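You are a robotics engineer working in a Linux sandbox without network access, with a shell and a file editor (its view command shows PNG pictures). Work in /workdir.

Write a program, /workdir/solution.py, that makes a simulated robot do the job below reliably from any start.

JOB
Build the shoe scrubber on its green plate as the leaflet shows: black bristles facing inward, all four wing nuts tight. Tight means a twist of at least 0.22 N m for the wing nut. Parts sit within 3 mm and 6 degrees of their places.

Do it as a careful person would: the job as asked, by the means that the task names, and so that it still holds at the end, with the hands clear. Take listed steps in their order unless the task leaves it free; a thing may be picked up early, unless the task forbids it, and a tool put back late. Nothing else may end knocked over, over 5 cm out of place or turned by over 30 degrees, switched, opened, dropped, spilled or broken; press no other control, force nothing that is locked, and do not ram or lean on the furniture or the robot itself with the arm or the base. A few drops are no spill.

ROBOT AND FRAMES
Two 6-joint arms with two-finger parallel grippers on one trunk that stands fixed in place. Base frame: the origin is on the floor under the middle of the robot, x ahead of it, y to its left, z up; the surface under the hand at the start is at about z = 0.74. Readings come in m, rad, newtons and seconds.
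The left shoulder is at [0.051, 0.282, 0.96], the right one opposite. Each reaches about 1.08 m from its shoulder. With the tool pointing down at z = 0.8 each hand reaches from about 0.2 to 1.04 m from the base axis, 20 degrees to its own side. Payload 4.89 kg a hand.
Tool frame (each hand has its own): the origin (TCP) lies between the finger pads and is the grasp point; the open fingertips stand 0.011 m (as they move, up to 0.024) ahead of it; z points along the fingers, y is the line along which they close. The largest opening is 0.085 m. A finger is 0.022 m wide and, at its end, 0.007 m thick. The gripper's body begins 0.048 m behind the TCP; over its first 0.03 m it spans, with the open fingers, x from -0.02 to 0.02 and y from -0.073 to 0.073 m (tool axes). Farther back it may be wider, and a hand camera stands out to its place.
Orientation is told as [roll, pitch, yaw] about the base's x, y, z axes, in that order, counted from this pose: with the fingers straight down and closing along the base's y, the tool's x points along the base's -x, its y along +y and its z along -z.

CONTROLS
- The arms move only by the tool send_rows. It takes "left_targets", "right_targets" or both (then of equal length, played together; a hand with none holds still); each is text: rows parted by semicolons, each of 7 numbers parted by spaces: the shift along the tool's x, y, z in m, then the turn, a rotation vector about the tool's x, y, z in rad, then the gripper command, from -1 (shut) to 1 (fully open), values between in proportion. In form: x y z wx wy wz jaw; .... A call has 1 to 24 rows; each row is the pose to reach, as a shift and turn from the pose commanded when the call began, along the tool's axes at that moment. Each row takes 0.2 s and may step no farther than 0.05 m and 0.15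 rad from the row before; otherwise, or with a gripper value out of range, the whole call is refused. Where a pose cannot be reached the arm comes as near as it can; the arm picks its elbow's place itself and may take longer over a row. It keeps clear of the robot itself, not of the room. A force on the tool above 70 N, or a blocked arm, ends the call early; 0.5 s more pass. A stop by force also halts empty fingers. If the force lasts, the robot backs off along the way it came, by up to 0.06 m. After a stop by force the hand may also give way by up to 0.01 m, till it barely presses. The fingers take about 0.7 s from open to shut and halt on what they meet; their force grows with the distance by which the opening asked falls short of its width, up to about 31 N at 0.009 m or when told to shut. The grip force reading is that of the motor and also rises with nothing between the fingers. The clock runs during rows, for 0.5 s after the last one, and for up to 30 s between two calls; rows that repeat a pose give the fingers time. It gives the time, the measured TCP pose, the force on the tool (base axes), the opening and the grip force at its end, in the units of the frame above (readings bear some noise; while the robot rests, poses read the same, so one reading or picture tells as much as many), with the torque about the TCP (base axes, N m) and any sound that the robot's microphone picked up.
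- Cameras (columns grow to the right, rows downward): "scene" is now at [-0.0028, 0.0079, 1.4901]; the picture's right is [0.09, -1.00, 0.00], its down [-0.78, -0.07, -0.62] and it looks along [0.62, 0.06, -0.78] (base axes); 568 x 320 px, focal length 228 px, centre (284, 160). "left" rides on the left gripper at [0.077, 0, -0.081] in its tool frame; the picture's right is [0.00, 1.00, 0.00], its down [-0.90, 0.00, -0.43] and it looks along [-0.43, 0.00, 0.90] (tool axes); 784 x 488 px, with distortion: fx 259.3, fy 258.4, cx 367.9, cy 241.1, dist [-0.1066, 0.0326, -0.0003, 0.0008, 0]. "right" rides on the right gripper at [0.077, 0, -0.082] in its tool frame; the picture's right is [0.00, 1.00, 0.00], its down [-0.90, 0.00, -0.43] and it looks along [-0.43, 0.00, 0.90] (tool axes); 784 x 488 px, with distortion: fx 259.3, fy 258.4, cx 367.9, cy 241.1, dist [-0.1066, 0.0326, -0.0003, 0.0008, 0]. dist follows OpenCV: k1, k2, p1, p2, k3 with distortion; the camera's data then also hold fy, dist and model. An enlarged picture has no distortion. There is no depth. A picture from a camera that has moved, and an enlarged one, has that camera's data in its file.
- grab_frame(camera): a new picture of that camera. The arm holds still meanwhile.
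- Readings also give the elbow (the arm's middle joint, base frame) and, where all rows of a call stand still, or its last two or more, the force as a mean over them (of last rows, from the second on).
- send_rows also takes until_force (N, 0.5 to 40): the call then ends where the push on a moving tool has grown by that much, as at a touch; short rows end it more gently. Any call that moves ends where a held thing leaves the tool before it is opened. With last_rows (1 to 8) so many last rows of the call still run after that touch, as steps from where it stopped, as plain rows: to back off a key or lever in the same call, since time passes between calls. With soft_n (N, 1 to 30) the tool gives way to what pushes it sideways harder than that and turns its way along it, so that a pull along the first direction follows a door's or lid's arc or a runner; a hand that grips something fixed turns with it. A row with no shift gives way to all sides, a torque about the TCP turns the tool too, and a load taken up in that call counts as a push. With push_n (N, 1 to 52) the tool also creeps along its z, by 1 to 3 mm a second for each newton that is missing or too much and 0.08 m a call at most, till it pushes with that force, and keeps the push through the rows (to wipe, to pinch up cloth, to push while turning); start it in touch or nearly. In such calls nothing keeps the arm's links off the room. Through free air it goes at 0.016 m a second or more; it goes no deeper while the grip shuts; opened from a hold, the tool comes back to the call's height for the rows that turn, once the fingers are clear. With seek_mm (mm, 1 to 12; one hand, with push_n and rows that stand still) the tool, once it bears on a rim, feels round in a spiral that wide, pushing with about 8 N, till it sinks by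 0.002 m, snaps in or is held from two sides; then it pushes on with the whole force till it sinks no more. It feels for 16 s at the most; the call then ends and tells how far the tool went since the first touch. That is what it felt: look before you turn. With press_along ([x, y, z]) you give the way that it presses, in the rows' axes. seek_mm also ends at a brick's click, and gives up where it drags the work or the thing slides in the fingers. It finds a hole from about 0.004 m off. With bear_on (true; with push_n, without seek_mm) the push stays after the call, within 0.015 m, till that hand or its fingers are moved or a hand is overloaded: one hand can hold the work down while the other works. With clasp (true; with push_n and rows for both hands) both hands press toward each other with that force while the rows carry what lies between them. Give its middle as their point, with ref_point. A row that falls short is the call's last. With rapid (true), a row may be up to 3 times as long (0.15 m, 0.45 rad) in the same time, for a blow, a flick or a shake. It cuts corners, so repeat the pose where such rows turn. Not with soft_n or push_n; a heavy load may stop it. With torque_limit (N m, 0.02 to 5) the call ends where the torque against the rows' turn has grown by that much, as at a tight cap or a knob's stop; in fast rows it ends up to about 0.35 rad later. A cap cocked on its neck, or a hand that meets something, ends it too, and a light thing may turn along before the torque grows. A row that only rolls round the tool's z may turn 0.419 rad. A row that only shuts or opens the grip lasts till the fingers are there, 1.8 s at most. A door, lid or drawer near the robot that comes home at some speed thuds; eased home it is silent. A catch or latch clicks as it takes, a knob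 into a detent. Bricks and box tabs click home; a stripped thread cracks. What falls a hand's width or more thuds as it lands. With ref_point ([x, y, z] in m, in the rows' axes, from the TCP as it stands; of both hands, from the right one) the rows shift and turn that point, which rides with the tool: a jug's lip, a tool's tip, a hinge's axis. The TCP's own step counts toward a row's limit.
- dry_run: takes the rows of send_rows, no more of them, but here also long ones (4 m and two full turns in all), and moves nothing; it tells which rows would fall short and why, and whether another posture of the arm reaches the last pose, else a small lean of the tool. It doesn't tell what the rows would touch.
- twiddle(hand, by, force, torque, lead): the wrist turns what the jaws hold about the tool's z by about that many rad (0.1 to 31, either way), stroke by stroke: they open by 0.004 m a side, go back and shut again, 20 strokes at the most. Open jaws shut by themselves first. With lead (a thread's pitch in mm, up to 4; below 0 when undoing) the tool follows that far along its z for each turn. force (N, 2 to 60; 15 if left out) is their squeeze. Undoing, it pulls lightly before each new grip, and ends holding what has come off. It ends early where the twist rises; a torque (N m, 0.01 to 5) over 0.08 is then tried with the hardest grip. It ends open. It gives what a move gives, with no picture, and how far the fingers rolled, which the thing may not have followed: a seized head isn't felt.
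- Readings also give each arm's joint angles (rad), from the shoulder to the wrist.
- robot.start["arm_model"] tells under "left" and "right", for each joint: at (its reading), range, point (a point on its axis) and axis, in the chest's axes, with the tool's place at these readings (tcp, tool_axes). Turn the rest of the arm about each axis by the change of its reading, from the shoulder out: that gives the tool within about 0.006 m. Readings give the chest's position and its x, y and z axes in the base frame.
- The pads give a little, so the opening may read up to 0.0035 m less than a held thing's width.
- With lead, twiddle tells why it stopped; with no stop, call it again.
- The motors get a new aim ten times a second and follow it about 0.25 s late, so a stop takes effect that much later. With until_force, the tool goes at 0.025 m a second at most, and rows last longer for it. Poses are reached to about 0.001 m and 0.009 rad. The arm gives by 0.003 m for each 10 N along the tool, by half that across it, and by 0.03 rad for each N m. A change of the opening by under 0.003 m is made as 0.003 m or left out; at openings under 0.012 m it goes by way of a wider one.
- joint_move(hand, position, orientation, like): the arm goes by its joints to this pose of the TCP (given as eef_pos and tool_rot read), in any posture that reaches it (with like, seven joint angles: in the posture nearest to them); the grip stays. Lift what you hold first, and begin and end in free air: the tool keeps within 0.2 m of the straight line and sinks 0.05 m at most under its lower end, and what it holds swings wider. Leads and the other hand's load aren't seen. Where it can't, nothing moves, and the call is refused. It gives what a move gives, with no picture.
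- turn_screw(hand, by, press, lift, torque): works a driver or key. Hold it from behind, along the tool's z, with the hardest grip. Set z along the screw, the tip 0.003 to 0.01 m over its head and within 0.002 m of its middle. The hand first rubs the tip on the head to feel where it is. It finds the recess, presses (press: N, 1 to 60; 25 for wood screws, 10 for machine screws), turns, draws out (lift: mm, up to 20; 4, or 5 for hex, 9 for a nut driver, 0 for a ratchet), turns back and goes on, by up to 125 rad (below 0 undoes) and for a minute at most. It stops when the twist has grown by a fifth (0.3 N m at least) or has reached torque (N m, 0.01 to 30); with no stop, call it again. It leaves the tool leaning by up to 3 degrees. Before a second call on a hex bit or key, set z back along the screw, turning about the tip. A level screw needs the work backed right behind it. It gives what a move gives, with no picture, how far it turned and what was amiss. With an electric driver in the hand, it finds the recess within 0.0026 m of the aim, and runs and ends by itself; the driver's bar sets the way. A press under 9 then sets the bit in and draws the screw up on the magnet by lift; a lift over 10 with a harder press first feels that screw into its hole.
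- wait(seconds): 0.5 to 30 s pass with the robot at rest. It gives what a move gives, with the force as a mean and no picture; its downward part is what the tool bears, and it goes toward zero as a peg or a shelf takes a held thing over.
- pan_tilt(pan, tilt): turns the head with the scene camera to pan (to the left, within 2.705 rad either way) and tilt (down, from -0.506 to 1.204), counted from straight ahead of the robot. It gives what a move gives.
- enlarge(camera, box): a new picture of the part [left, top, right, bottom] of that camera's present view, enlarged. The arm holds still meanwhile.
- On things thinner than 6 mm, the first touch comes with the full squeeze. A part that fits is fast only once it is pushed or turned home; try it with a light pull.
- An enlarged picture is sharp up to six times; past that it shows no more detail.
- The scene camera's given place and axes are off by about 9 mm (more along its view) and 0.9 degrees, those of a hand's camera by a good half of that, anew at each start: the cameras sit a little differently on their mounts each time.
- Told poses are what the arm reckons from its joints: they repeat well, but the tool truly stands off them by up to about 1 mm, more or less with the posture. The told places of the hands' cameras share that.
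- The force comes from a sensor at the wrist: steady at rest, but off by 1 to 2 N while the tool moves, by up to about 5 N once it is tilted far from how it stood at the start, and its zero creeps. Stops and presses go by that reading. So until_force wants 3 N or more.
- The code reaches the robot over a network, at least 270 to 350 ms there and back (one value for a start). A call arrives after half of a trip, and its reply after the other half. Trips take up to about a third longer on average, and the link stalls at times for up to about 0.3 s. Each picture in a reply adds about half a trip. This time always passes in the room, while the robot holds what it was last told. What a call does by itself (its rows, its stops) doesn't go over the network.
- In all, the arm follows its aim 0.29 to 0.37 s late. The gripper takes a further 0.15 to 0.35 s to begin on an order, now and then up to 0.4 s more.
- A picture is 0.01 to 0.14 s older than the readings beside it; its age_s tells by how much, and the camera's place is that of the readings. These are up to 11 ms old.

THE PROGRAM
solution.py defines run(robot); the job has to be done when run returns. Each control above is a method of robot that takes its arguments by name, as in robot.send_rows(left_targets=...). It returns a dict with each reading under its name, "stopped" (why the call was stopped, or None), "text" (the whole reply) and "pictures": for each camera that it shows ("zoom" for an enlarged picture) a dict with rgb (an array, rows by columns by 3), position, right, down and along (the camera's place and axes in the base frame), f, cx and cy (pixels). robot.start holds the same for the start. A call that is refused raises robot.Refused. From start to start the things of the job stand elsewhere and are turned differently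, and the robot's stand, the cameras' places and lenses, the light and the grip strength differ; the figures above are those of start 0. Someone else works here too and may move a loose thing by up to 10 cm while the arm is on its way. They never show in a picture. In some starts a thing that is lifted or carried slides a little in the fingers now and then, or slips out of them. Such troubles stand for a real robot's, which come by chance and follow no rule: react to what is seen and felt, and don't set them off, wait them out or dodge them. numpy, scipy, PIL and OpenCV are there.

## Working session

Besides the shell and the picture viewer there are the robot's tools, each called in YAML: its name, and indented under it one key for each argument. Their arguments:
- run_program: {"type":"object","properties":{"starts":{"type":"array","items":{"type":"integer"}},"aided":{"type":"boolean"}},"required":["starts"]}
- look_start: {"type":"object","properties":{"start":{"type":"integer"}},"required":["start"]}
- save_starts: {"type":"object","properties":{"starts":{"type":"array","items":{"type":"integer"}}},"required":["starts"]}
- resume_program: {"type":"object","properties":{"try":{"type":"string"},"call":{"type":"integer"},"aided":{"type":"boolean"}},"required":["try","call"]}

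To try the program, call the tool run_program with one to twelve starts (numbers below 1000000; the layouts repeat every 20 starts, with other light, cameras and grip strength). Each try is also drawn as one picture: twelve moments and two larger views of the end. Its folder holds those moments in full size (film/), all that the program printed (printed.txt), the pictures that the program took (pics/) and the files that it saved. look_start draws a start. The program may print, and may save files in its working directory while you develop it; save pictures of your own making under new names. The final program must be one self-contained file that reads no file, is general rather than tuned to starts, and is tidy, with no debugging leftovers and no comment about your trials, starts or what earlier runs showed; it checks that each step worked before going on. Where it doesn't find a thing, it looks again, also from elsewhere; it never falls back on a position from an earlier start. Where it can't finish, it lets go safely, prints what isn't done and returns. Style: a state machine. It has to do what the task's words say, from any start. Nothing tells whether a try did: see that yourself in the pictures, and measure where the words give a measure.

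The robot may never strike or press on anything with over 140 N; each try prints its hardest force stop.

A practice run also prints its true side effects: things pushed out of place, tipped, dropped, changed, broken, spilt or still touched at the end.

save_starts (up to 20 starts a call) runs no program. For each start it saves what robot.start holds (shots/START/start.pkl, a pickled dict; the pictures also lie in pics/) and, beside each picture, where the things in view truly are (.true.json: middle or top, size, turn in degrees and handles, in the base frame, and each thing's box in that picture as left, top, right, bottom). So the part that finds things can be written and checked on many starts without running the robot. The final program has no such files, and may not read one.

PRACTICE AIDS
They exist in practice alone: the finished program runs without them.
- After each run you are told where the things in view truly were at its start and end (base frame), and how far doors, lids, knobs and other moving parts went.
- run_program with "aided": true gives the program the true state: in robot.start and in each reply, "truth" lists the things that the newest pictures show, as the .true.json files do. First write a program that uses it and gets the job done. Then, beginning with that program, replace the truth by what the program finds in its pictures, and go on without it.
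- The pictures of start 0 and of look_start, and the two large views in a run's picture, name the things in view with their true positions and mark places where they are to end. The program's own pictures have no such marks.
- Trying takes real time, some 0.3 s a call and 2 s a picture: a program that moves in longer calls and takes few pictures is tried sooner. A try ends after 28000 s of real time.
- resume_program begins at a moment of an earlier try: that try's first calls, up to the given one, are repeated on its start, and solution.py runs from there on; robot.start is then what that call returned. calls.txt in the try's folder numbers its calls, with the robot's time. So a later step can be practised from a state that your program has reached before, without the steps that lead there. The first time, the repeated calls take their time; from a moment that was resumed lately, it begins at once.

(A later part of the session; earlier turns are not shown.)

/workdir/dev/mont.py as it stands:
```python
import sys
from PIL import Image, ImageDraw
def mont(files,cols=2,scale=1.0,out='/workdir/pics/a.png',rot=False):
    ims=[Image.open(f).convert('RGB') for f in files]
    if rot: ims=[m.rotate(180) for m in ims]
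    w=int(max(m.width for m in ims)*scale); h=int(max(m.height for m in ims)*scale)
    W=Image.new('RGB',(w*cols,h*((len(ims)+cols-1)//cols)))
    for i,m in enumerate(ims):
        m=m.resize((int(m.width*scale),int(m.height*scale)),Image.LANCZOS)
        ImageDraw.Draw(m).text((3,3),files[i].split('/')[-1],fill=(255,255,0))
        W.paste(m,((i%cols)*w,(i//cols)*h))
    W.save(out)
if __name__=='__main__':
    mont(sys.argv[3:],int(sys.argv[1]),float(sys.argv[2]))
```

```bash
cd /workdir; for s in 8 11 13 15 16 17 18 20 21; do echo == $s; awk '/plan wing nut.*spare/{p=$0} /^pick/{if(p!=""){n=14; print p}; p=""} /plan wing nut.*right  tool|plan wing nut.*left  tool/{p=""} n>0{n--; if($0~/feel|jaws|held|TROUBLE/)print}' runs/019_start$s/log.txt | cut -c1-150; done | head -150
```

```text
== 8
  plan wing nut [518.0, -429.0, 748.0] price 29.5 right spare tool z [0.24, 0.78, -0.57] lean 0
  jaws 85.2 85.2
  feel from [52.6, -0.1, -36.3, 3.8, 0.1, -0.5] to [0.4, 0.2, 0.0, -1.3, -1.9, 2.3] False [1.0, 1.6, -0.8]
  jaws 58.6 58.3
  feel from [40.7, 2.3, -29.6, 1.9, -2.3, -1.8] to [-0.6, -0.2, -0.1, 3.9, -2.3, -1.8] False [1.3, 1.2, -1.1]
  jaws 0 38.9
  feel from [-12.5, -0.1, 8.6, 0.2, -0.8, -0.7] to [-0.2, -0.4, 0.1, 2.2, -0.8, -0.7] False [0.4, 1.5, -1.5]
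  held True share 0.99 off [0.8, 0.2, 0.1, -18.3, 2.2, 8.8] w 38.9 at [409.0, 3.0, 874.0] tilt 1 err [0.9, -2.0, -0.2] true tilt 0
  feel from [-71.9, -2.5, -101.8, -4.7, -3.0, 1.2] to [-6.6, -0.9, -9.0, 2.0, 1.9, -2.2] True [1.3, 0.7, 1.0]
  jaws 58.6 58.8
  plan wing nut [501.0, -255.0, 748.0] price 30.0 right spare tool z [0.6, -0.38, -0.71] lean 0
  jaws 85.2 85.2
  feel from [-43.9, -0.5, -44.0, -1.3, -1.6, 3.7] to [0.3, 0.1, 0.2, -1.3, -1.6, 3.7] False [2.4, -0.7, 0.9]
  jaws 52.6 52.3
  feel from [-36.0, 0.4, -34.2, -0.8, 2.8, 2.9] to [0.2, 0.6, -0.0, -0.8, 0.8, 2.9] False [2.0, -0.7, 0.9]
  jaws 0 38.9
  feel from [10.7, 0.1, 10.6, -0.3, 1.5, 1.1] to [0.1, -0.1, 0.1, -0.3, 1.5, 1.1] False [2.5, -0.8, 0.7]
  held True share 0.98 off [-0.8, 0.3, -0.7, -7.0, -20.8, 3.0] w 38.9 at [409.0, -56.0, 874.0] tilt 1 err [1.1, -1.4, 2.5] true tilt 1
  feel from [90.0, 0.2, -86.2, 1.9, 3.8, -5.7] to [10.8, -0.2, -9.5, 1.0, 3.8, -2.9] True [2.0, 0.2, 0.5]
  jaws 58.6 58.8
  plan wing nut [579.0, -392.0, 757.0] price 32.9 right spare tool z [-0.02, -0.71, -0.71] lean 0
  jaws 85.2 85.2
  feel from [-40.7, 8.1, -41.3, 3.2, -1.3, 1.3] to [0.1, -0.0, 0.2, 2.5, -1.2, 0.6] False [3.0, -1.4, 1.3]
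  TROUBLE the wing nut has moved
  feel from [-0.4, 0.7, 0.2, -0.0, -3.0, -1.2] to [-0.5, 0.7, 0.1, -0.0, -1.0, -1.2] False [0.2, -1.0, -0.5]
  feel from [0.0, -0.0, 30.1, 1.5, -0.7, 0.4] to [-0.3, -0.5, -0.0, 1.5, -0.7, 0.4] False [2.8, -0.9, 0.7]
  feel from [25.9, -5.4, 26.4, 0.9, -0.4, 0.2] to [-0.2, 0.1, -0.2, 0.9, -0.4, 0.2] False [2.7, -1.3, 1.0]
== 11
  plan wing nut [562.0, -252.0, 748.0] price 29.7 right spare tool z [0.71, 0.03, -0.71] lean 0
  jaws 85.2 85.1
  feel from [-44.2, 0.2, -44.2, -2.9, 0.4, -0.9] to [0.5, -0.0, 0.2, -2.9, 0.4, -0.9] False [2.1, 0.2, 2.6]
  jaws 58.6 58.3
  feel from [-35.3, -0.1, -34.7, -1.5, 3.7, 1.9] to [-0.4, 0.0, -0.1, -1.5, 3.7, 1.9] False [1.8, -0.7, 2.3]
  jaws 0 38.8
  feel from [10.6, 0.0, 10.6, -0.5, -1.1, 0.7] to [0.3, 0.0, 0.2, -0.5, 0.9, 0.7] False [1.9, -0.5, 0.8]
  held True share 0.96 off [-0.9, -0.5, -1.1, 4.0, -21.6, 0.0] w 38.8 at [508.0, -65.0, 873.0] tilt 1 err [-1.2, 1.6, -1.9] true tilt 1
  feel from [90.2, 0.7, -87.0, 2.0, -4.0, 4.0] to [9.0, 0.2, -8.7, 1.4, -2.0, 2.6] True [1.0, 0.5, -2.3]
  jaws 58.6 58.7
  plan wing nut [571.0, -373.0, 748.0] price 32.4 right spare tool z [-0.64, 0.3, -0.71] lean 0
  jaws 85.2 85.1
  feel from [43.6, -0.4, -43.4, 0.5, -1.4, 2.5] to [-0.6, -0.3, -0.1, 2.2, -1.4, 1.8] False [-0.5, -0.4, -2.4]
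  jaws 58.6 58.3
  feel from [35.1, -0.1, -35.4, 1.9, -4.5, 2.3] to [0.5, 0.1, 0.3, 2.6, -2.5, 1.6] False [0.4, -1.6, -2.8]
  jaws 0 38.8
  feel from [-10.6, 0.1, 11.0, -1.0, -1.5, 0.1] to [0.3, 0.1, 0.1, -1.0, -1.5, 0.1] False [-0.2, 0.1, -2.5]
  held True share 0.96 off [0.5, -0.6, 1.6, 4.7, 38.5, -1.7] w 38.8 at [508.0, -5.0, 873.0] tilt 3 err [-0.9, 0.9, -0.5] true tilt 1
  feel from [-90.9, 0.1, -84.2, 0.5, 1.8, 2.7] to [-9.5, 0.1, -6.9, 0.5, 1.8, 2.7] True [1.6, -0.6, 2.3]
  jaws 58.6 58.7
  plan wing nut [605.0, -429.0, 748.0] price 33.1 right spare tool z [0.57, -0.01, -0.82] lean 0
  jaws 85.2 84.7
  feel from [-34.6, -0.3, -49.3, -1.6, 1.9, 0.6] to [0.3, -0.3, 0.1, -1.6, 1.9, 0.6] False [1.4, -0.6, 1.9]
  jaws 48.6 48.8
  feel from [-28.8, -0.4, -40.5, 0.5, 3.8, 5.2] to [-0.5, 0.4, -0.3, 0.5, 3.8, 5.2] False [1.2, 0.0, 1.1]
  jaws 0 38.8
  feel from [8.6, 0.1, 12.1, 0.2, -2.8, 1.8] to [0.4, 0.2, 0.7, 0.2, -0.8, 1.9] False [1.7, -0.1, 1.0]
  held True share 0.98 off [0.2, -1.0, -0.5, 17.9, -46.7, 3.8] w 38.8 at [507.0, -65.0, 874.0] tilt 3 err [-0.7, 1.4, -1.4] true tilt 1
  feel from [106.5, 2.1, -67.0, 1.9, 0.4, 0.4] to [10.7, -0.0, -6.8, 1.2, 0.4, 1.5] True [0.9, -0.3, -0.9]
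  jaws 58.6 58.7
== 13
  plan wing nut [486.0, 4.0, 748.0] price 29.7 left spare tool z [0.02, -0.71, -0.71] lean 0
  jaws 85.2 85.1
  feel from [-44.0, 0.2, -44.1, 3.7, -4.6, -1.3] to [0.3, -0.4, 0.3, 2.3, -4.6, -2.7] False [-2.1, -0.2, 2.1]
  jaws 58.6 58.4
  feel from [-35.1, 0.1, -34.9, 3.6, -1.1, 0.7] to [0.0, 0.5, -0.3, 5.0, -2.1, 2.1] False [-1.7, -0.6, 2.2]
  jaws 0 38.7
  feel from [10.7, -0.1, 10.4, -3.2, 1.0, -0.1] to [0.2, -0.2, 0.3, -3.2, 3.0, -0.1] False [-1.6, -0.1, 1.5]
  held True share 0.98 off [1.4, -0.0, 1.7, -3.1, -42.5, -1.5] w 38.7 at [451.0, 101.0, 874.0] tilt 2 err [-1.0, 0.0, -1.2] true tilt 1
  feel from [93.0, 0.1, -85.2, -2.1, 1.1, -0.6] to [8.2, -0.1, -7.7, -2.1, -0.9, -0.6] True [0.2, 0.4, 3.0]
  jaws 58.6 58.9
  plan wing nut [520.0, -119.0, 748.0] price 30.3 right spare tool z [0.63, 0.32, -0.71] lean 0
  jaws 85.2 85.1
  feel from [-43.8, 0.3, -43.7, -4.0, -1.6, -2.0] to [-0.0, 0.4, -0.2, -5.4, -1.6, -3.4] False [-0.9, -0.4, 0.2]
  jaws 58.6 58.4
  feel from [-35.5, 0.0, -35.3, -0.3, 1.2, 1.3] to [-0.3, -0.6, 0.1, -0.3, 1.2, 1.3] False [-0.8, -0.5, 0.4]
  jaws 0 38.7
  feel from [10.7, -0.2, 10.7, -0.1, 0.4, 0.5] to [0.4, 0.1, 0.2, -0.1, 0.4, 0.5] False [-0.7, -0.5, -0.5]
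  held True share 0.98 off [-0.8, -0.1, -1.3, 5.1, -30.0, 0.7] w 38.7 at [433.0, 40.0, 873.0] tilt 2 err [-1.1, 0.4, -0.7] true tilt 2
  feel from [91.6, 0.3, -86.1, 1.4, -0.4, 4.2] to [9.3, 0.2, -9.0, 1.4, -0.4, 4.2] True [1.9, 0.8, 1.7]
  jaws 58.6 58.9
  plan wing nut [574.0, -266.0, 748.0] price 33.1 right spare tool z [-0.14, -0.69, -0.71] lean 0
  jaws 85.2 84.8
  feel from [43.9, -0.3, -43.1, 0.7, 1.6, -0.7] to [-0.0, -0.0, 0.1, 0.7, 1.6, -0.7] False [1.6, 0.9, 1.6]
  jaws 58.6 58.9
  feel from [35.6, 0.0, -35.3, 0.6, -1.9, -0.6] to [0.2, -0.1, -0.6, 0.6, -1.9, -0.6] False [1.9, 1.1, 1.3]
  jaws 0 38.7
  feel from [-10.5, -0.0, 10.4, 0.2, -0.7, -0.2] to [-0.2, -0.1, 0.3, 0.2, -0.7, -0.2] False [1.7, 1.0, 0.6]
  held True share 0.98 off [0.2, -0.9, 0.8, -5.8, 80.6, 7.3] w 38.7 at [432.0, 39.0, 873.0] tilt 4 err [-2.1, -0.6, -0.4] true tilt 1
  feel from [-95.9, -1.7, -81.0, -1.2, 1.9, -2.5] to [-10.0, -0.2, -7.7, -1.2, 1.9, -2.5] True [-1.6, -0.7, 0.8]
  jaws 58.6 58.9
== 15
  plan wing nut [487.0, -148.0, 748.0] price 29.5 right spare tool z [0.69, -0.17, -0.71] lean 0
  jaws 85.2 85.2
  feel from [-43.2, 0.3, -43.9, -0.1, -3.6, -2.1] to [0.4, 0.3, -0.3, 1.9, -3.6, -2.1] False [0.1, 1.7, 0.3]
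  jaws 58.6 58.4
  feel from [-35.3, 0.4, -35.2, 2.4, -0.9, -2.6] to [0.1, 0.2, -0.3, 2.4, -0.9, -2.6] False [-0.2, 1.6, -0.1]
  jaws 0 38.8
  feel from [10.6, 0.1, 10.3, -1.3, -0.3, -0.1] to [-0.4, 0.1, 0.3, -1.3, 1.7, -0.1] False [-0.2, 1.9, -0.2]
  held True share 0.99 off [-0.9, -0.0, -0.5, -10.2, -20.0, 7.9] w 38.8 at [413.0, -59.0, 874.0] tilt 1 err [0.7, -2.4, 1.0] true tilt 1
  feel from [90.2, 0.0, -86.3, -2.0, -0.4, 2.7] to [9.1, -0.1, -8.9, -2.0, -2.4, 2.7] True [-0.8, -0.8, 0.5]
  jaws 58.6 59.2
  plan wing nut [505.0, -303.0, 747.0] price 29.9 right spare tool z [-0.64, -0.29, -0.71] lean 0
  jaws 85.2 85.2
  feel from [44.0, 0.3, -44.4, 2.7, -0.4, -0.7] to [0.2, 0.3, -0.3, 2.7, -0.4, -0.7] False [-1.3, -0.4, -0.5]
  jaws 58.6 58.4
  feel from [35.7, 0.8, -35.6, 3.1, -3.3, -1.3] to [-0.4, -0.1, 0.3, 1.1, -0.3, -1.3] False [-0.8, -0.1, -0.4]
  jaws 0 38.8
  feel from [-10.6, -0.1, 10.3, -1.4, 4.1, 2.5] to [-0.0, 0.3, 0.4, -3.9, 2.1, 1.1] False [-0.6, -0.6, -1.2]
  held True share 0.99 off [1.0, 0.1, 2.2, 1.4, 54.8, -2.4] w 38.8 at [412.0, 0.0, 871.0] tilt 3 err [0.9, -2.9, -0.6] true tilt 1
  feel from [-92.3, 0.5, -83.2, -3.6, 3.2, -2.5] to [-8.7, -0.1, -7.1, -1.4, -7.8, -0.5] True [-0.6, 1.7, -0.2]
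  jaws 58.6 59.2
== 16
  plan wing nut [389.0, -322.0, 748.0] price 29.3 right spare tool z [-0.77, 0.29, -0.57] lean 0
  jaws 85.2 85.1
  feel from [52.4, 0.1, -36.4, 1.9, -1.9, 3.6] to [-0.6, 0.0, 0.3, 3.5, -1.9, 2.4] False [0.4, -2.5, 0.5]
  jaws 58.6 58.5
  feel from [40.1, 0.6, -28.8, 9.1, -4.2, -1.8] to [0.3, 0.1, 0.0, -1.1, 1.8, -2.4] False [-0.1, -1.8, 0.6]
  jaws 0 38.9
  feel from [-12.2, 0.0, 8.6, 0.2, -0.5, -0.9] to [0.4, 0.0, -0.2, 0.2, -0.5, -0.9] False [0.6, -2.4, 0.6]
  held True share 0.99 off [0.7, 0.1, -0.1, -4.7, 5.1, 1.3] w 38.9 at [351.0, -23.0, 873.0] tilt 1 err [-0.3, -2.1, -0.4] true tilt 0
  feel from [-71.7, -0.1, -101.4, -2.1, -4.0, 0.8] to [-6.4, -0.0, -8.5, -2.1, -4.0, 0.8] True [0.3, 1.5, 0.8]
  jaws 58.6 58.8
  plan wing nut [386.0, -237.0, 748.0] price 32.1 right spare tool z [0.18, 0.8, -0.57] lean 0
  jaws 85.2 84.8
  feel from [52.6, 0.1, -36.9, 3.7, -1.9, 0.9] to [0.1, 0.3, 0.1, 2.7, -1.9, 0.9] False [-0.3, 0.9, 0.5]
  jaws 58.6 58.8
  feel from [40.7, 1.3, -29.0, 3.7, -0.1, -11.1] to [-0.3, 0.4, 0.0, 1.5, -2.1, 0.9] False [-0.4, 1.7, 0.2]
  jaws 0 38.9
  feel from [-12.3, 0.1, 8.6, 1.8, -0.8, 0.3] to [-0.1, 0.0, 0.1, 1.8, -0.8, 0.3] False [-0.4, 0.8, -0.5]
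  held True share 0.99 off [0.7, -0.2, -0.3, -6.7, 31.0, 3.7] w 38.9 at [352.0, -23.0, 874.0] tilt 2 err [-0.2, -2.0, -0.9] true tilt 2
  feel from [-75.7, -1.3, -100.9, -2.2, -2.1, -2.3] to [-6.5, -0.3, -8.6, -5.0, -4.1, -0.7] True [0.8, 1.4, 1.3]
  jaws 58.6 58.8
  plan wing nut [432.0, -345.0, 748.0] price 71.2 right spare tool z [-0.09, -0.0, -1.0] lean 0
  jaws 85.2 84.8
  feel from [5.1, 0.2, -58.5, -4.8, -1.3, -2.4] to [-0.2, 0.0, 0.1, -4.6, -1.2, -4.4] False [-0.6, -0.9, 1.0]
  jaws 58.6 58.8
  feel from [4.2, 0.3, -49.8, 2.9, -1.9, -4.9] to [0.0, -0.3, 0.3, 3.2, -1.9, 3.1] False [-0.4, -0.3, 0.6]
  jaws 0 38.9
  feel from [-1.3, -0.0, 15.0, 1.2, -0.7, 0.5] to [-0.3, -0.1, 0.7, 1.2, -0.7, 0.5] False [0.1, 0.2, -0.5]
    #765 r {} pos [410.9, -294.7, 889.0] F [0.7, -1.3, 0.7] T [0.22, 0.07, 0.0] w 0.0 row 6 (right hand): the held thing left the tool; the comma
  TROUBLE stopped in row 6 (right hand): the held thing left the tool; the commanded pose is now the measured one
  feel from [-0.1, -0.1, 0.1, 1.2, 1.2, -1.8] to [-0.2, -0.1, 0.2, 1.2, 2.2, -1.8] False [0.8, 0.0, 0.9]
  plan wing nut [467.0, -377.0, 747.0] price 74.6 right spare tool z [0.04, -0.08, -1.0] lean 0
  jaws 85.2 84.8
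  feel from [5.1, -1.3, -60.8, -1.7, -2.6, -4.6] to [-0.2, -0.2, -0.0, -1.7, -2.6, -4.6] False [0.5, 0.6, 0.0]
  jaws 58.6 58.8
  feel from [4.8, 0.6, -49.8, -0.4, -3.0, -11.1] to [-0.1, -0.1, 0.2, -1.2, -2.8, -2.1] False [0.2, -0.5, 0.4]
  jaws 0 38.9
  feel from [-1.3, 0.2, 15.0, 0.8, -1.0, -0.8] to [0.2, -0.0, 0.2, 0.8, -1.0, -0.8] False [-0.5, 0.5, 0.0]
  held True share 0.99 off [0.9, 0.2, 0.3, -6.1, -13.9, 3.8] w 38.9 at [352.0, -23.0, 870.0] tilt 91 err [-0.0, -1.5, 0.1] true tilt 87
```

```bash
cd /workdir; show(){ n=$(grep -n "TROUBLE $2" runs/019_start$1/log.txt | head -1 | cut -d: -f1); sed -n "$((n-$3)),$((n+$4))p" runs/019_start$1/log.txt | cut -c1-175; }; echo == 8; show 8 "the side brush does not go" 42 30 | grep -v "plate share"; echo == 16; show 16 "the side brush does not go" 40 22 | grep -v "plate share"
```

```text
== 8
  plan side brush [723.0, -181.0, 764.0] price 3.1 right  tool z [-0.0, -0.0, -1.0] lean 0
pick #378 t=930 cpu=117
  jaws 85.2 85.2
  feel from [0.1, 0.0, -46.8, 0.0, 2.0, -2.8] to [0.1, 0.1, 0.1, 0.0, 2.0, -4.8] False [1.0, -0.7, 1.5]
  settle side brush q 0.96 moved [-0.1, -0.6, 0.0] at [723.0, -182.0, 764.0] tilt 0 err [0.6, -1.7, -0.1] true tilt 0
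  jaws 72.8 73.2
  feel from [0.0, 0.8, -50.1, 0.6, -1.2, -3.7] to [-0.6, 0.2, -0.4, 0.6, 0.8, -3.7] False [1.0, -0.1, 1.5]
  jaws 0 53.3
  feel from [-0.2, 0.1, 14.8, 0.2, -0.9, 1.1] to [-0.1, -0.3, 0.3, 0.2, 1.1, 1.1] False [0.5, -0.3, -0.8]
carry #386 t=950 cpu=118
insert #386 t=950 cpu=118
  held True share 0.48 off [1.9, -0.1, 11.6, 0.7, 19.8, -3.6] w 53.3 at [664.0, -46.0, 867.0] tilt 1 err [3.1, -2.4, -11.0] true tilt 0
  feel from [-1.7, 0.5, -75.2, 2.8, -1.2, 0.7] to [-1.1, 0.0, -39.7, 2.8, -3.2, 0.7] True [0.4, 0.0, -0.9]
  feel from [-1.1, 0.0, -39.7, 2.8, -3.2, 0.7] to [-0.5, -0.0, -38.4, -1.2, 5.8, 0.7] True [-0.2, 0.0, 0.2]
  feel from [0.5, -0.1, 37.2, 0.0, 0.0, 0.0] to [-0.0, 0.0, -0.3, 2.0, -0.0, 1.0] False [1.1, -0.7, -0.9]
  held True share 0.55 off [2.0, 0.1, 11.4, -10.1, 137.4, -30.9] w 53.3 at [663.0, -46.0, 878.0] tilt 7 err [2.4, -1.8, -11.4] true tilt 1
  feel from [-10.8, -1.1, -74.8, 0.8, -3.5, -1.3] to [-6.2, -0.7, -48.7, 0.9, -3.5, -0.3] True [0.6, -0.1, -1.4]
  feel from [3.7, 0.2, 26.2, 0.0, 0.0, 0.0] to [-0.8, 0.7, 0.2, 0.0, 2.0, -0.0] False [0.3, -0.4, -0.7]
  held True share 0.55 off [1.6, 0.7, 11.3, -18.3, 174.9, -29.4] w 52.8 at [663.0, -45.0, 878.0] tilt 2 err [1.4, -2.6, -11.6] true tilt 5
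  feel from [-13.5, -0.5, -74.9, -4.7, 0.1, 1.1] to [-8.8, -0.3, -48.9, -4.7, -0.9, 1.1] True [0.3, 0.1, -1.3]
  feel from [4.6, 0.3, 25.7, 0.0, 0.0, 0.0] to [-0.5, -0.0, 0.0, -0.0, 1.0, -0.0] False [0.2, -0.9, -1.4]
  held True share 0.55 off [1.9, 0.9, 11.3, -21.2, 191.2, -30.9] w 52.8 at [664.0, -44.0, 878.0] tilt 1 err [0.8, -2.7, -11.0] true tilt 7
  feel from [-14.5, -0.9, -74.5, 2.6, -0.5, 0.4] to [-8.7, -0.8, -49.2, 2.6, 1.5, 0.3] True [0.4, -0.2, -0.9]
  feel from [4.9, 0.5, 25.4, 0.0, -0.0, -0.0] to [-0.2, 0.1, 0.1, 0.0, -0.0, -0.0] False [0.3, -0.6, -1.0]
  held True share 0.54 off [2.9, 0.7, 11.1, -23.9, 247.8, -32.1] w 52.8 at [665.0, -44.0, 878.0] tilt 3 err [2.7, -3.0, -11.8] true tilt 4
  feel from [-19.0, -1.1, -73.6, -0.2, 2.0, -3.9] to [-11.8, -1.1, -48.1, -2.2, 2.0, -3.9] True [-0.1, -0.4, -1.0]
  feel from [6.6, 0.5, 26.1, -0.0, 0.0, -0.0] to [-0.7, 0.2, 0.0, -0.0, 0.0, -0.0] False [1.0, 0.2, -2.1]
  held True share 0.48 off [3.2, 1.2, 10.9, -33.3, 299.5, -32.4] w 52.8 at [664.0, -45.0, 878.0] tilt 3 err [1.8, -3.1, -12.1] true tilt 5
  feel from [-23.3, -2.1, -73.2, 4.5, 1.0, 2.8] to [-15.8, -1.0, -49.5, 4.5, 0.0, 2.8] True [0.4, 0.6, -1.4]
  feel from [7.3, 0.8, 23.5, -0.0, -0.0, 0.0] to [-0.2, -0.1, -0.3, -0.0, 1.0, -0.0] False [1.3, 0.1, -1.1]
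  TROUBLE the side brush does not go home
recover #430 t=1028 cpu=123
  feel from [1.3, 0.0, 0.5, 2.4, -3.0, -3.0] to [0.5, -0.3, 0.5, 2.4, -3.0, -3.0] False [-0.6, -0.5, -0.1]
  feel from [-0.1, -0.1, -0.2, -0.0, 0.6, -0.0] to [-0.1, -0.1, -0.1, -0.0, 0.6, -0.0] False [1.3, 0.2, -1.1]
carry #432 t=1030 cpu=123
set_down #432 t=1030 cpu=123
  held False share 0.33 off [3.2, 1.2, 10.9, -33.3, 299.5, -32.4] w 52.8 at [409.0, 3.0, 879.0] tilt 0 err [0.5, -2.3, -11.4] true tilt 7
  feel from [-37.4, -3.9, -119.6, 0.5, 2.9, -0.7] to [-3.4, -0.2, -11.6, 0.5, 2.9, -0.7] True [0.8, -0.1, -0.7]
  jaws 72.8 73.2
choose #439 t=1052 cpu=124
survey #439 t=1052 cpu=124
  jaws 85.2 84.7
  jaws 85.2 85.2
  room {'right': -606.0, 'left': 614.0, 'front': 266.0, 'back': 1114.0, 'foot': 866.0, 'leaflet': [-202.0, 238.0]}
    plate at [660.0, 4.0, 788.0] tilt 0 err [1.8, -0.6, -1.3] true tilt 0
    tray at [694.0, 279.0, 750.0] tilt 0
    tray at [693.0, -271.0, 750.0] tilt 0
    red brush at [660.0, 4.0, 770.0] tilt 0 err [1.8, 0.4, -0.0] true tilt 0
    red brush at [665.0, -45.0, 770.0] tilt 0 err [1.9, -0.3, 0.0] true tilt 0
    red brush at [655.0, 54.0, 770.0] tilt 0 err [2.6, 0.1, -0.0] true tilt 0
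    scraper bar at [742.0, 13.0, 775.0] tilt 0 err [1.3, -1.0, 0.0] true tilt 0
    scraper bar at [577.0, -4.0, 775.0] tilt 0 err [1.2, 0.8, -0.0] true tilt 0
    sleeve at [752.0, -80.0, 777.0] tilt 0 err [0.9, -1.5, 0.0] true tilt 180
    sleeve at [587.0, -97.0, 777.0] tilt 0 err [0.8, 0.3, -0.0] true tilt 0
    sleeve at [733.0, 105.0, 777.0] tilt 0 err [1.7, -0.5, -0.0] true tilt 0
    sleeve at [568.0, 88.0, 777.0] tilt 0 err [2.6, -0.7, -0.0] true tilt 0
    side brush at [652.0, 83.0, 807.0] tilt 0 err [1.6, -1.5, -0.0] true tilt 0
    wing nut at [517.0, -429.0, 747.0] tilt 90 err [0.5, -0.9, -1.3] true tilt 90
    wing nut at [502.0, -255.0, 747.0] tilt 90 err [2.4, -0.7, -1.3] true tilt 90
    wing nut at [531.0, -207.0, 747.0] tilt 87 err [2.0, -1.0, -0.9] true tilt 90
== 16
  jaws 0 52.9
  feel from [0.1, -0.1, 15.2, -1.6, -2.5, -0.1] to [0.3, 0.1, -0.2, -1.6, -0.5, -0.1] False [-0.1, -0.3, -1.5]
carry #352 t=850 cpu=106
insert #352 t=850 cpu=107
  held True share 0.57 off [1.9, -0.1, 10.7, -1.2, -19.3, 8.1] w 52.9 at [601.0, 2.0, 867.0] tilt 1 err [2.9, -1.8, -10.9] true tilt 0
  feel from [1.7, -0.5, -74.7, 0.9, -2.3, 1.1] to [1.2, -0.7, -38.1, -0.1, -0.4, 1.1] True [-0.6, 0.2, 0.6]
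  feel from [1.2, -0.7, -38.1, -0.1, -0.4, 1.1] to [1.3, -0.6, -38.0, -0.1, -0.4, 1.1] True [-0.9, 0.2, 1.1]
  feel from [-0.7, 0.0, 37.2, -0.0, 0.0, -0.0] to [-0.1, 0.0, -0.0, 1.0, -1.0, 0.0] False [-0.1, -0.2, -0.9]
  held True share 0.71 off [1.0, -0.3, 10.4, -7.3, 79.7, -22.1] w 52.9 at [599.0, 4.0, 878.0] tilt 6 err [2.1, -2.1, -9.2] true tilt 0
  feel from [-6.8, -0.3, -75.8, 0.5, -2.3, -0.6] to [-3.9, -0.7, -40.6, -1.5, 0.7, -0.6] True [0.0, 0.1, 0.9]
  feel from [-3.9, -0.7, -40.6, -1.5, 0.7, -0.6] to [-3.6, -0.4, -39.8, -1.5, 2.7, -0.6] True [0.7, -0.2, 0.2]
  feel from [2.7, 0.2, 35.5, -0.0, -0.0, 0.0] to [-0.2, 0.0, -0.3, 0.0, -2.0, 0.0] False [-0.2, 0.1, -1.1]
  held True share 0.63 off [1.9, -0.4, 10.3, -13.8, 205.6, -32.0] w 53.2 at [601.0, 3.0, 879.0] tilt 7 err [2.3, -1.8, -10.1] true tilt 1
  feel from [-15.7, -1.1, -74.2, 2.5, -1.2, -4.3] to [-7.6, -0.6, -41.3, 2.5, -1.2, -4.3] True [1.3, -1.1, -1.7]
  feel from [-7.6, -0.6, -41.3, 2.5, -1.2, -4.3] to [-5.6, -0.5, -31.6, 0.1, -0.2, -6.2] True [-0.1, -0.8, 1.4]
  feel from [9.0, 0.5, 42.9, 0.0, -0.0, -0.0] to [-1.1, 0.3, 0.3, 2.4, -2.0, 2.0] False [0.2, -0.1, -1.5]
  held True share 0.62 off [2.2, 0.0, 10.1, -21.1, 216.5, -32.4] w 53.2 at [600.0, 4.0, 878.0] tilt 1 err [0.8, -2.4, -9.8] true tilt 6
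  feel from [-16.8, -1.5, -73.6, -3.0, 0.8, 3.9] to [-8.8, -1.0, -39.5, -6.5, 3.9, 5.8] True [0.3, -0.9, 1.4]
  feel from [-8.8, -1.0, -39.5, -6.5, 3.9, 5.8] to [-9.0, -0.7, -39.3, 2.0, 3.9, 3.8] True [0.5, -0.5, -0.3]
  feel from [7.5, 0.7, 34.8, -0.0, 0.0, 0.0] to [0.0, 0.1, -0.3, -0.0, -5.0, 0.1] False [-0.3, -1.1, -1.6]
  held True share 0.57 off [2.7, 0.6, 9.8, -32.9, 330.1, -32.5] w 53.2 at [601.0, 4.0, 878.0] tilt 6 err [1.7, -3.2, -10.1] true tilt 1
  feel from [-24.9, -2.8, -72.5, 2.5, 0.6, 2.9] to [-13.2, -1.2, -38.5, 2.5, -1.4, 3.0] True [0.0, -1.2, -0.2]
  feel from [-13.2, -1.2, -38.5, 2.5, -1.4, 3.0] to [-13.0, -1.3, -38.3, -1.5, -1.4, 3.0] True [-0.1, -0.4, 0.1]
  feel from [11.7, 0.9, 33.9, 0.0, 0.0, 0.0] to [-0.4, 0.1, -0.5, -1.6, 1.8, -7.6] False [0.9, -0.9, -1.1]
  held True share 0.53 off [3.5, 1.0, 9.5, -41.8, 444.3, -26.0] w 53.2 at [600.0, 3.0, 878.0] tilt 6 err [2.1, -3.3, -11.0] true tilt 1
  feel from [-32.8, -3.1, -68.5, -0.6, -0.2, 1.8] to [-16.6, -2.0, -36.6, -0.6, 6.8, 1.5] True [3.4, -1.6, -2.4]
  feel from [-16.6, -2.0, -36.6, -0.6, 6.8, 1.5] to [-11.8, -0.9, -29.2, 4.8, -0.5, -3.6] True [4.7, -1.7, -1.8]
  feel from [19.4, 1.8, 40.6, 0.0, 0.0, -0.0] to [-2.6, -0.2, -0.1, 0.9, 0.1, 1.8] False [0.1, -1.8, -1.0]
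  TROUBLE the side brush does not go home
recover #401 t=941 cpu=112
  feel from [-0.2, -0.2, -0.2, -3.0, 3.0, 1.2] to [-0.3, -0.3, -0.2, -3.0, 3.0, -0.8] False [0.2, 0.3, 0.4]
  feel from [-1.6, -0.1, -0.1, 0.5, 0.0, 1.1] to [-1.5, -0.1, -0.1, 0.5, 0.0, 1.1] False [0.3, -1.7, -1.0]
carry #403 t=944 cpu=112
set_down #403 t=944 cpu=112
  held True share 0.49 off [5.0, 1.0, 8.9, -36.9, 456.2, -6.6] w 52.9 at [350.0, -22.0, 878.0] tilt 1 err [-0.7, -0.5, -11.8] true tilt 6
  feel from [-55.5, -4.7, -111.9, -1.1, 0.4, 4.0] to [-0.3, 0.4, -1.0, 1.0, 2.3, 2.2] False [1.0, -0.6, 3.5]
  TROUBLE the side brush did not meet the table
recover #410 t=968 cpu=113
  feel from [-0.2, -0.2, -0.1, -1.8, 1.8, -0.5] to [-0.2, -0.2, -0.1, -1.8, 1.8, -0.5] False [0.0, 0.0, 0.0]
  feel from [59.1, 4.9, 120.3, 0.6, 1.4, 1.3] to [0.4, -0.0, 0.6, 3.7, -0.7, -0.4] False [0.1, 0.3, -0.7]
carry #413 t=977 cpu=113
set_down #413 t=977 cpu=113
  held True share 0.47 off [2.9, 1.3, 9.9, -48.9, 474.6, -11.1] w 53.2 at [333.0, -65.0, 878.0] tilt 1 err [0.5, -1.9, -11.7] true tilt 2
  feel from [-57.5, -5.3, -111.6, -4.9, -3.2, 2.4] to [-0.4, 0.1, -1.2, -3.7, 5.6, -1.5] True [0.6, -0.1, 0.7]
  jaws 72.8 72.5
choose #420 t=994 cpu=113
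survey #420 t=994 cpu=113
  jaws 85.2 85.1
  jaws 85.2 85.1
  room {'right': -554.0, 'left': 662.0, 'front': 194.0, 'back': 978.0, 'foot': 762.0, 'leaflet': [-162.0, 286.0]}
```

```bash
cd /workdir; grep -h "held .*w 5[23]" runs/019_start*/log.txt | cut -c1-140 | awk '{print}' | head -60; ls runs/019_start8/o_03[89]*held* runs/019_start16/o_035*held*; cd dev; python mont.py 2 1 $(ls ../runs/019_start8/o_03[89]*held* | head -1) $(ls ../runs/019_start16/o_035*held* | head -1) $(ls ../runs/019_start8/o_036*held* | head -1)  $(ls ../runs/019_start11/o_03*held* | tail -1)
```

```text
  held True share 0.80 off [5.2, -0.7, 0.0, -44.7, -6.3, 9.2] w 52.8 at [707.0, -14.0, 877.0] tilt 3 err [-1.4, -1.7, 0.3] true tilt 0
  held True share 0.79 off [-0.0, -0.3, 5.7, -49.6, -4.3, 3.5] w 52.8 at [706.0, -5.0, 873.0] tilt 0 err [-1.0, 3.1, -1.1] true tilt 3
  held True share 0.73 off [0.1, -0.1, 5.7, -52.7, 6.6, 3.6] w 52.8 at [707.0, -9.0, 878.0] tilt 1 err [-1.9, 2.6, -1.0] true tilt 3
  held True share 0.82 off [0.6, -0.2, 5.6, -65.8, 15.1, 3.9] w 52.8 at [707.0, -10.0, 878.0] tilt 0 err [-1.3, 3.1, -0.8] true tilt 3
  held True share 0.89 off [0.9, -0.3, 5.6, -55.8, 24.0, 2.8] w 52.8 at [706.0, -10.0, 878.0] tilt 0 err [-1.6, 2.5, -0.9] true tilt 3
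  held True share 0.90 off [0.9, -0.5, 5.6, -52.6, 34.5, 4.7] w 52.8 at [706.0, -8.0, 878.0] tilt 1 err [-1.7, 2.7, -0.9] true tilt 3
  held True share 0.92 off [0.9, -0.4, 5.5, -58.2, 32.9, 4.3] w 52.8 at [506.0, -5.0, 878.0] tilt 1 err [-0.9, 1.8, -1.4] true tilt 2
  held True share 0.78 off [0.7, -0.8, 8.6, -13.4, -2.8, 6.5] w 52.8 at [708.0, -9.0, 868.0] tilt 1 err [-1.1, 2.3, -1.5] true tilt 0
  held True share 0.85 off [0.4, -0.7, 8.4, -30.6, -4.6, 3.1] w 52.8 at [706.0, -9.0, 878.0] tilt 1 err [-0.7, 2.2, -0.9] true tilt 1
  held True share 0.79 off [0.3, -0.5, 8.3, -50.0, -8.8, 1.9] w 52.8 at [707.0, -9.0, 878.0] tilt 1 err [-1.5, 2.6, -1.1] true tilt 1
  held True share 0.85 off [0.5, -0.7, 8.3, -53.0, 2.9, 2.6] w 52.8 at [706.0, -9.0, 879.0] tilt 0 err [-1.7, 2.1, -0.2] true tilt 2
  held True share 0.72 off [0.5, 1.1, 0.7, 39.6, 1.7, 6.3] w 52.8 at [807.0, -6.0, 879.0] tilt 2 err [-1.7, 0.4, 0.5] true tilt 0
  held True share 0.94 off [0.9, 1.4, 0.6, 35.4, -69.4, 6.6] w 52.8 at [806.0, -6.0, 878.0] tilt 4 err [-0.7, 1.0, -0.6] true tilt 5
  held True share 0.97 off [0.2, 0.4, -0.6, -0.7, -19.0, -4.9] w 52.8 at [806.0, -6.0, 878.0] tilt 1 err [-0.9, 0.0, 1.3] true tilt 1
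  held True share 0.98 off [-0.9, -0.1, -0.4, -5.1, 0.5, 0.9] w 53.1 at [702.0, 193.0, 878.0] tilt 0 err [-0.1, -0.7, -0.4] true tilt 1
  held True share 0.98 off [-0.8, -0.0, -0.4, 2.6, 7.6, 0.0] w 52.8 at [701.0, 194.0, 879.0] tilt 1 err [-1.1, -0.5, -0.3] true tilt 0
  held True share 0.96 off [3.2, 0.6, 0.3, 13.1, 3.7, 8.8] w 52.8 at [706.0, 93.0, 878.0] tilt 1 err [-1.0, 0.3, -0.5] true tilt 0
  held True share 0.96 off [-0.4, 0.0, 0.0, 10.7, 11.2, -1.2] w 52.8 at [666.0, -48.0, 877.0] tilt 1 err [-0.2, -2.3, 0.0] true tilt 0
  held True share 0.95 off [-0.4, 0.1, 0.1, 10.6, 74.6, 0.5] w 52.8 at [665.0, -49.0, 878.0] tilt 3 err [-0.4, -2.4, -0.5] true tilt 4
  held True share 0.95 off [-0.1, -0.3, -0.2, -12.9, 3.2, 1.3] w 52.8 at [659.0, 50.0, 879.0] tilt 1 err [-0.1, -2.7, -0.3] true tilt 1
  held True share 0.95 off [-0.0, 0.1, -0.2, -13.4, 3.4, 3.1] w 52.8 at [658.0, 51.0, 878.0] tilt 0 err [0.1, -2.4, -0.2] true tilt 1
  held True share 0.98 off [-0.2, 0.0, -0.1, -2.8, 13.1, 4.6] w 52.9 at [605.0, 101.0, 878.0] tilt 1 err [-0.7, -1.9, -1.1] true tilt 0
  held True share 0.98 off [0.0, -0.1, -0.1, -2.1, -52.0, 4.5] w 52.9 at [604.0, 101.0, 879.0] tilt 3 err [-0.2, -2.8, -0.1] true tilt 4
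  held True share 0.57 off [1.9, -0.1, 10.7, -1.2, -19.3, 8.1] w 52.9 at [601.0, 2.0, 867.0] tilt 1 err [2.9, -1.8, -10.9] true tilt 0
  held True share 0.71 off [1.0, -0.3, 10.4, -7.3, 79.7, -22.1] w 52.9 at [599.0, 4.0, 878.0] tilt 6 err [2.1, -2.1, -9.2] true tilt 0
  held True share 0.63 off [1.9, -0.4, 10.3, -13.8, 205.6, -32.0] w 53.2 at [601.0, 3.0, 879.0] tilt 7 err [2.3, -1.8, -10.1] true tilt 1
  held True share 0.62 off [2.2, 0.0, 10.1, -21.1, 216.5, -32.4] w 53.2 at [600.0, 4.0, 878.0] tilt 1 err [0.8, -2.4, -9.8] true tilt 6
  held True share 0.57 off [2.7, 0.6, 9.8, -32.9, 330.1, -32.5] w 53.2 at [601.0, 4.0, 878.0] tilt 6 err [1.7, -3.2, -10.1] true tilt 1
  held True share 0.53 off [3.5, 1.0, 9.5, -41.8, 444.3, -26.0] w 53.2 at [600.0, 3.0, 878.0] tilt 6 err [2.1, -3.3, -11.0] true tilt 1
  held True share 0.49 off [5.0, 1.0, 8.9, -36.9, 456.2, -6.6] w 52.9 at [350.0, -22.0, 878.0] tilt 1 err [-0.7, -0.5, -11.8] true tilt 6
  held True share 0.47 off [2.9, 1.3, 9.9, -48.9, 474.6, -11.1] w 53.2 at [333.0, -65.0, 878.0] tilt 1 err [0.5, -1.9, -11.7] true tilt 2
  held True share 0.96 off [1.2, -0.1, -0.4, 3.6, 11.9, 1.0] w 52.9 at [598.0, 4.0, 877.0] tilt 1 err [0.1, -1.7, -0.6] true tilt 0
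  held True share 0.98 off [1.3, -0.2, -0.3, -4.0, -25.8, -0.7] w 52.9 at [599.0, 4.0, 878.0] tilt 2 err [-0.2, -2.3, 0.3] true tilt 2
  held True share 0.98 off [1.5, 0.2, -0.5, 25.0, 47.8, 1.1] w 52.9 at [599.0, 2.0, 878.0] tilt 4 err [-0.6, -2.7, -1.0] true tilt 4
  held True share 0.98 off [1.8, -0.3, -0.6, 16.6, 50.6, 2.3] w 52.9 at [599.0, 3.0, 878.0] tilt 0 err [-0.3, -2.1, -1.1] true tilt 1
  held True share 0.98 off [1.1, -0.2, -0.5, 21.0, 54.1, 0.8] w 52.9 at [600.0, 3.0, 878.0] tilt 0 err [-0.1, -2.2, -0.5] true tilt 1
  held True share 0.97 off [1.4, -0.5, -0.6, 23.3, 63.4, 2.1] w 52.9 at [598.0, 2.0, 878.0] tilt 1 err [0.2, -2.2, -1.7] true tilt 1
  held True share 0.98 off [-0.2, -0.1, -0.1, -6.3, 1.4, -0.0] w 53.3 at [624.0, 205.0, 878.0] tilt 0 err [0.8, -0.4, -0.2] true tilt 0
  held True share 0.79 off [-3.0, 0.4, 0.4, 9.5, 23.5, -0.5] w 53.3 at [620.0, 105.0, 878.0] tilt 2 err [1.2, -0.3, -0.8] true tilt 0
  held True share 0.96 off [-3.7, 0.7, 0.4, 3.1, 13.9, 0.4] w 52.8 at [622.0, 105.0, 878.0] tilt 1 err [0.2, -0.3, -0.3] true tilt 1
  held True share 0.94 off [-1.1, 0.5, 0.3, 11.0, 6.4, 2.4] w 52.8 at [561.0, -32.0, 878.0] tilt 1 err [1.5, -1.2, -0.7] true tilt 0
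  held True share 0.93 off [-1.2, 0.3, 0.4, 14.2, 11.7, -0.6] w 52.8 at [656.0, -57.0, 877.0] tilt 1 err [2.0, -1.3, -1.2] true tilt 0
  held True share 0.98 off [-1.4, 0.6, 0.3, 15.6, -16.1, -1.5] w 52.8 at [656.0, -58.0, 878.0] tilt 1 err [1.7, -1.0, -1.3] true tilt 2
  held True share 0.96 off [-0.7, -0.1, 0.5, 4.6, 1.8, 1.9] w 53.1 at [612.0, 63.0, 878.0] tilt 0 err [-0.5, -2.4, -0.1] true tilt 0
  held True share 0.90 off [-0.6, 0.1, 0.5, 10.8, -3.3, 1.2] w 53.1 at [611.0, 62.0, 878.0] tilt 1 err [-0.5, -2.8, 0.2] true tilt 0
  held True share 0.95 off [-0.6, -0.1, 0.5, 6.3, -1.2, 1.4] w 53.1 at [612.0, 62.0, 878.0] tilt 0 err [-0.4, -2.5, 0.1] true tilt 0
  held True share 0.95 off [-0.4, -0.1, 0.5, 11.7, -48.1, 7.1] w 52.9 at [611.0, 62.0, 878.0] tilt 3 err [-0.2, -2.3, -0.7] true tilt 3
  held True share 0.92 off [-0.6, -0.2, 0.4, 17.9, -46.8, 7.0] w 52.9 at [610.0, 60.0, 878.0] tilt 0 err [-0.1, -2.5, -0.8] true tilt 0
  held True share 0.92 off [-0.7, -0.2, 0.4, 24.2, -45.1, 7.2] w 52.9 at [611.0, 61.0, 878.0] tilt 0 err [0.6, -2.1, -0.8] true tilt 1
  held True share 0.97 off [-0.1, 0.1, 0.5, -1.8, 1.1, -2.0] w 52.9 at [615.0, 159.0, 877.0] tilt 0 err [-0.0, 0.2, -0.6] true tilt 0
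  held True share 0.98 off [-0.3, 0.4, 0.4, -4.7, 0.5, -4.1] w 52.9 at [615.0, 161.0, 878.0] tilt 0 err [0.1, 0.2, -0.8] true tilt 0
  held True share 0.98 off [0.1, 0.1, -0.1, 0.3, 0.2, -3.2] w 53.3 at [608.0, -44.0, 877.0] tilt 0 err [0.6, -1.8, -0.7] true tilt 0
  held True share 0.98 off [0.0, -0.3, 0.2, -13.2, 4.5, 2.9] w 52.7 at [612.0, 54.0, 878.0] tilt 1 err [-0.1, -1.6, -1.1] true tilt 0
  held True share 0.94 off [-0.5, -0.3, 0.7, -10.5, -1.0, 1.5] w 53.3 at [655.0, 53.0, 878.0] tilt 1 err [0.1, -3.2, 0.1] true tilt 0
  held True share 0.48 off [1.9, -0.1, 11.6, 0.7, 19.8, -3.6] w 53.3 at [664.0, -46.0, 867.0] tilt 1 err [3.1, -2.4, -11.0] true tilt 0
  held True share 0.55 off [2.0, 0.1, 11.4, -10.1, 137.4, -30.9] w 53.3 at [663.0, -46.0, 878.0] tilt 7 err [2.4, -1.8, -11.4] true tilt 1
  held True share 0.55 off [1.6, 0.7, 11.3, -18.3, 174.9, -29.4] w 52.8 at [663.0, -45.0, 878.0] tilt 2 err [1.4, -2.6, -11.6] true tilt 5
  held True share 0.55 off [1.9, 0.9, 11.3, -21.2, 191.2, -30.9] w 52.8 at [664.0, -44.0, 878.0] tilt 1 err [0.8, -2.7, -11.0] true tilt 7
  held True share 0.54 off [2.9, 0.7, 11.1, -23.9, 247.8, -32.1] w 52.8 at [665.0, -44.0, 878.0] tilt 3 err [2.7, -3.0, -11.8] true tilt 4
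  held True share 0.48 off [3.2, 1.2, 10.9, -33.3, 299.5, -32.4] w 52.8 at [664.0, -45.0, 878.0] tilt 3 err [1.8, -3.1, -12.1] true tilt 5
runs/019_start16/o_0355_held.jpg
runs/019_start8/o_0389_held.jpg
runs/019_start8/o_0397_held.jpg
```

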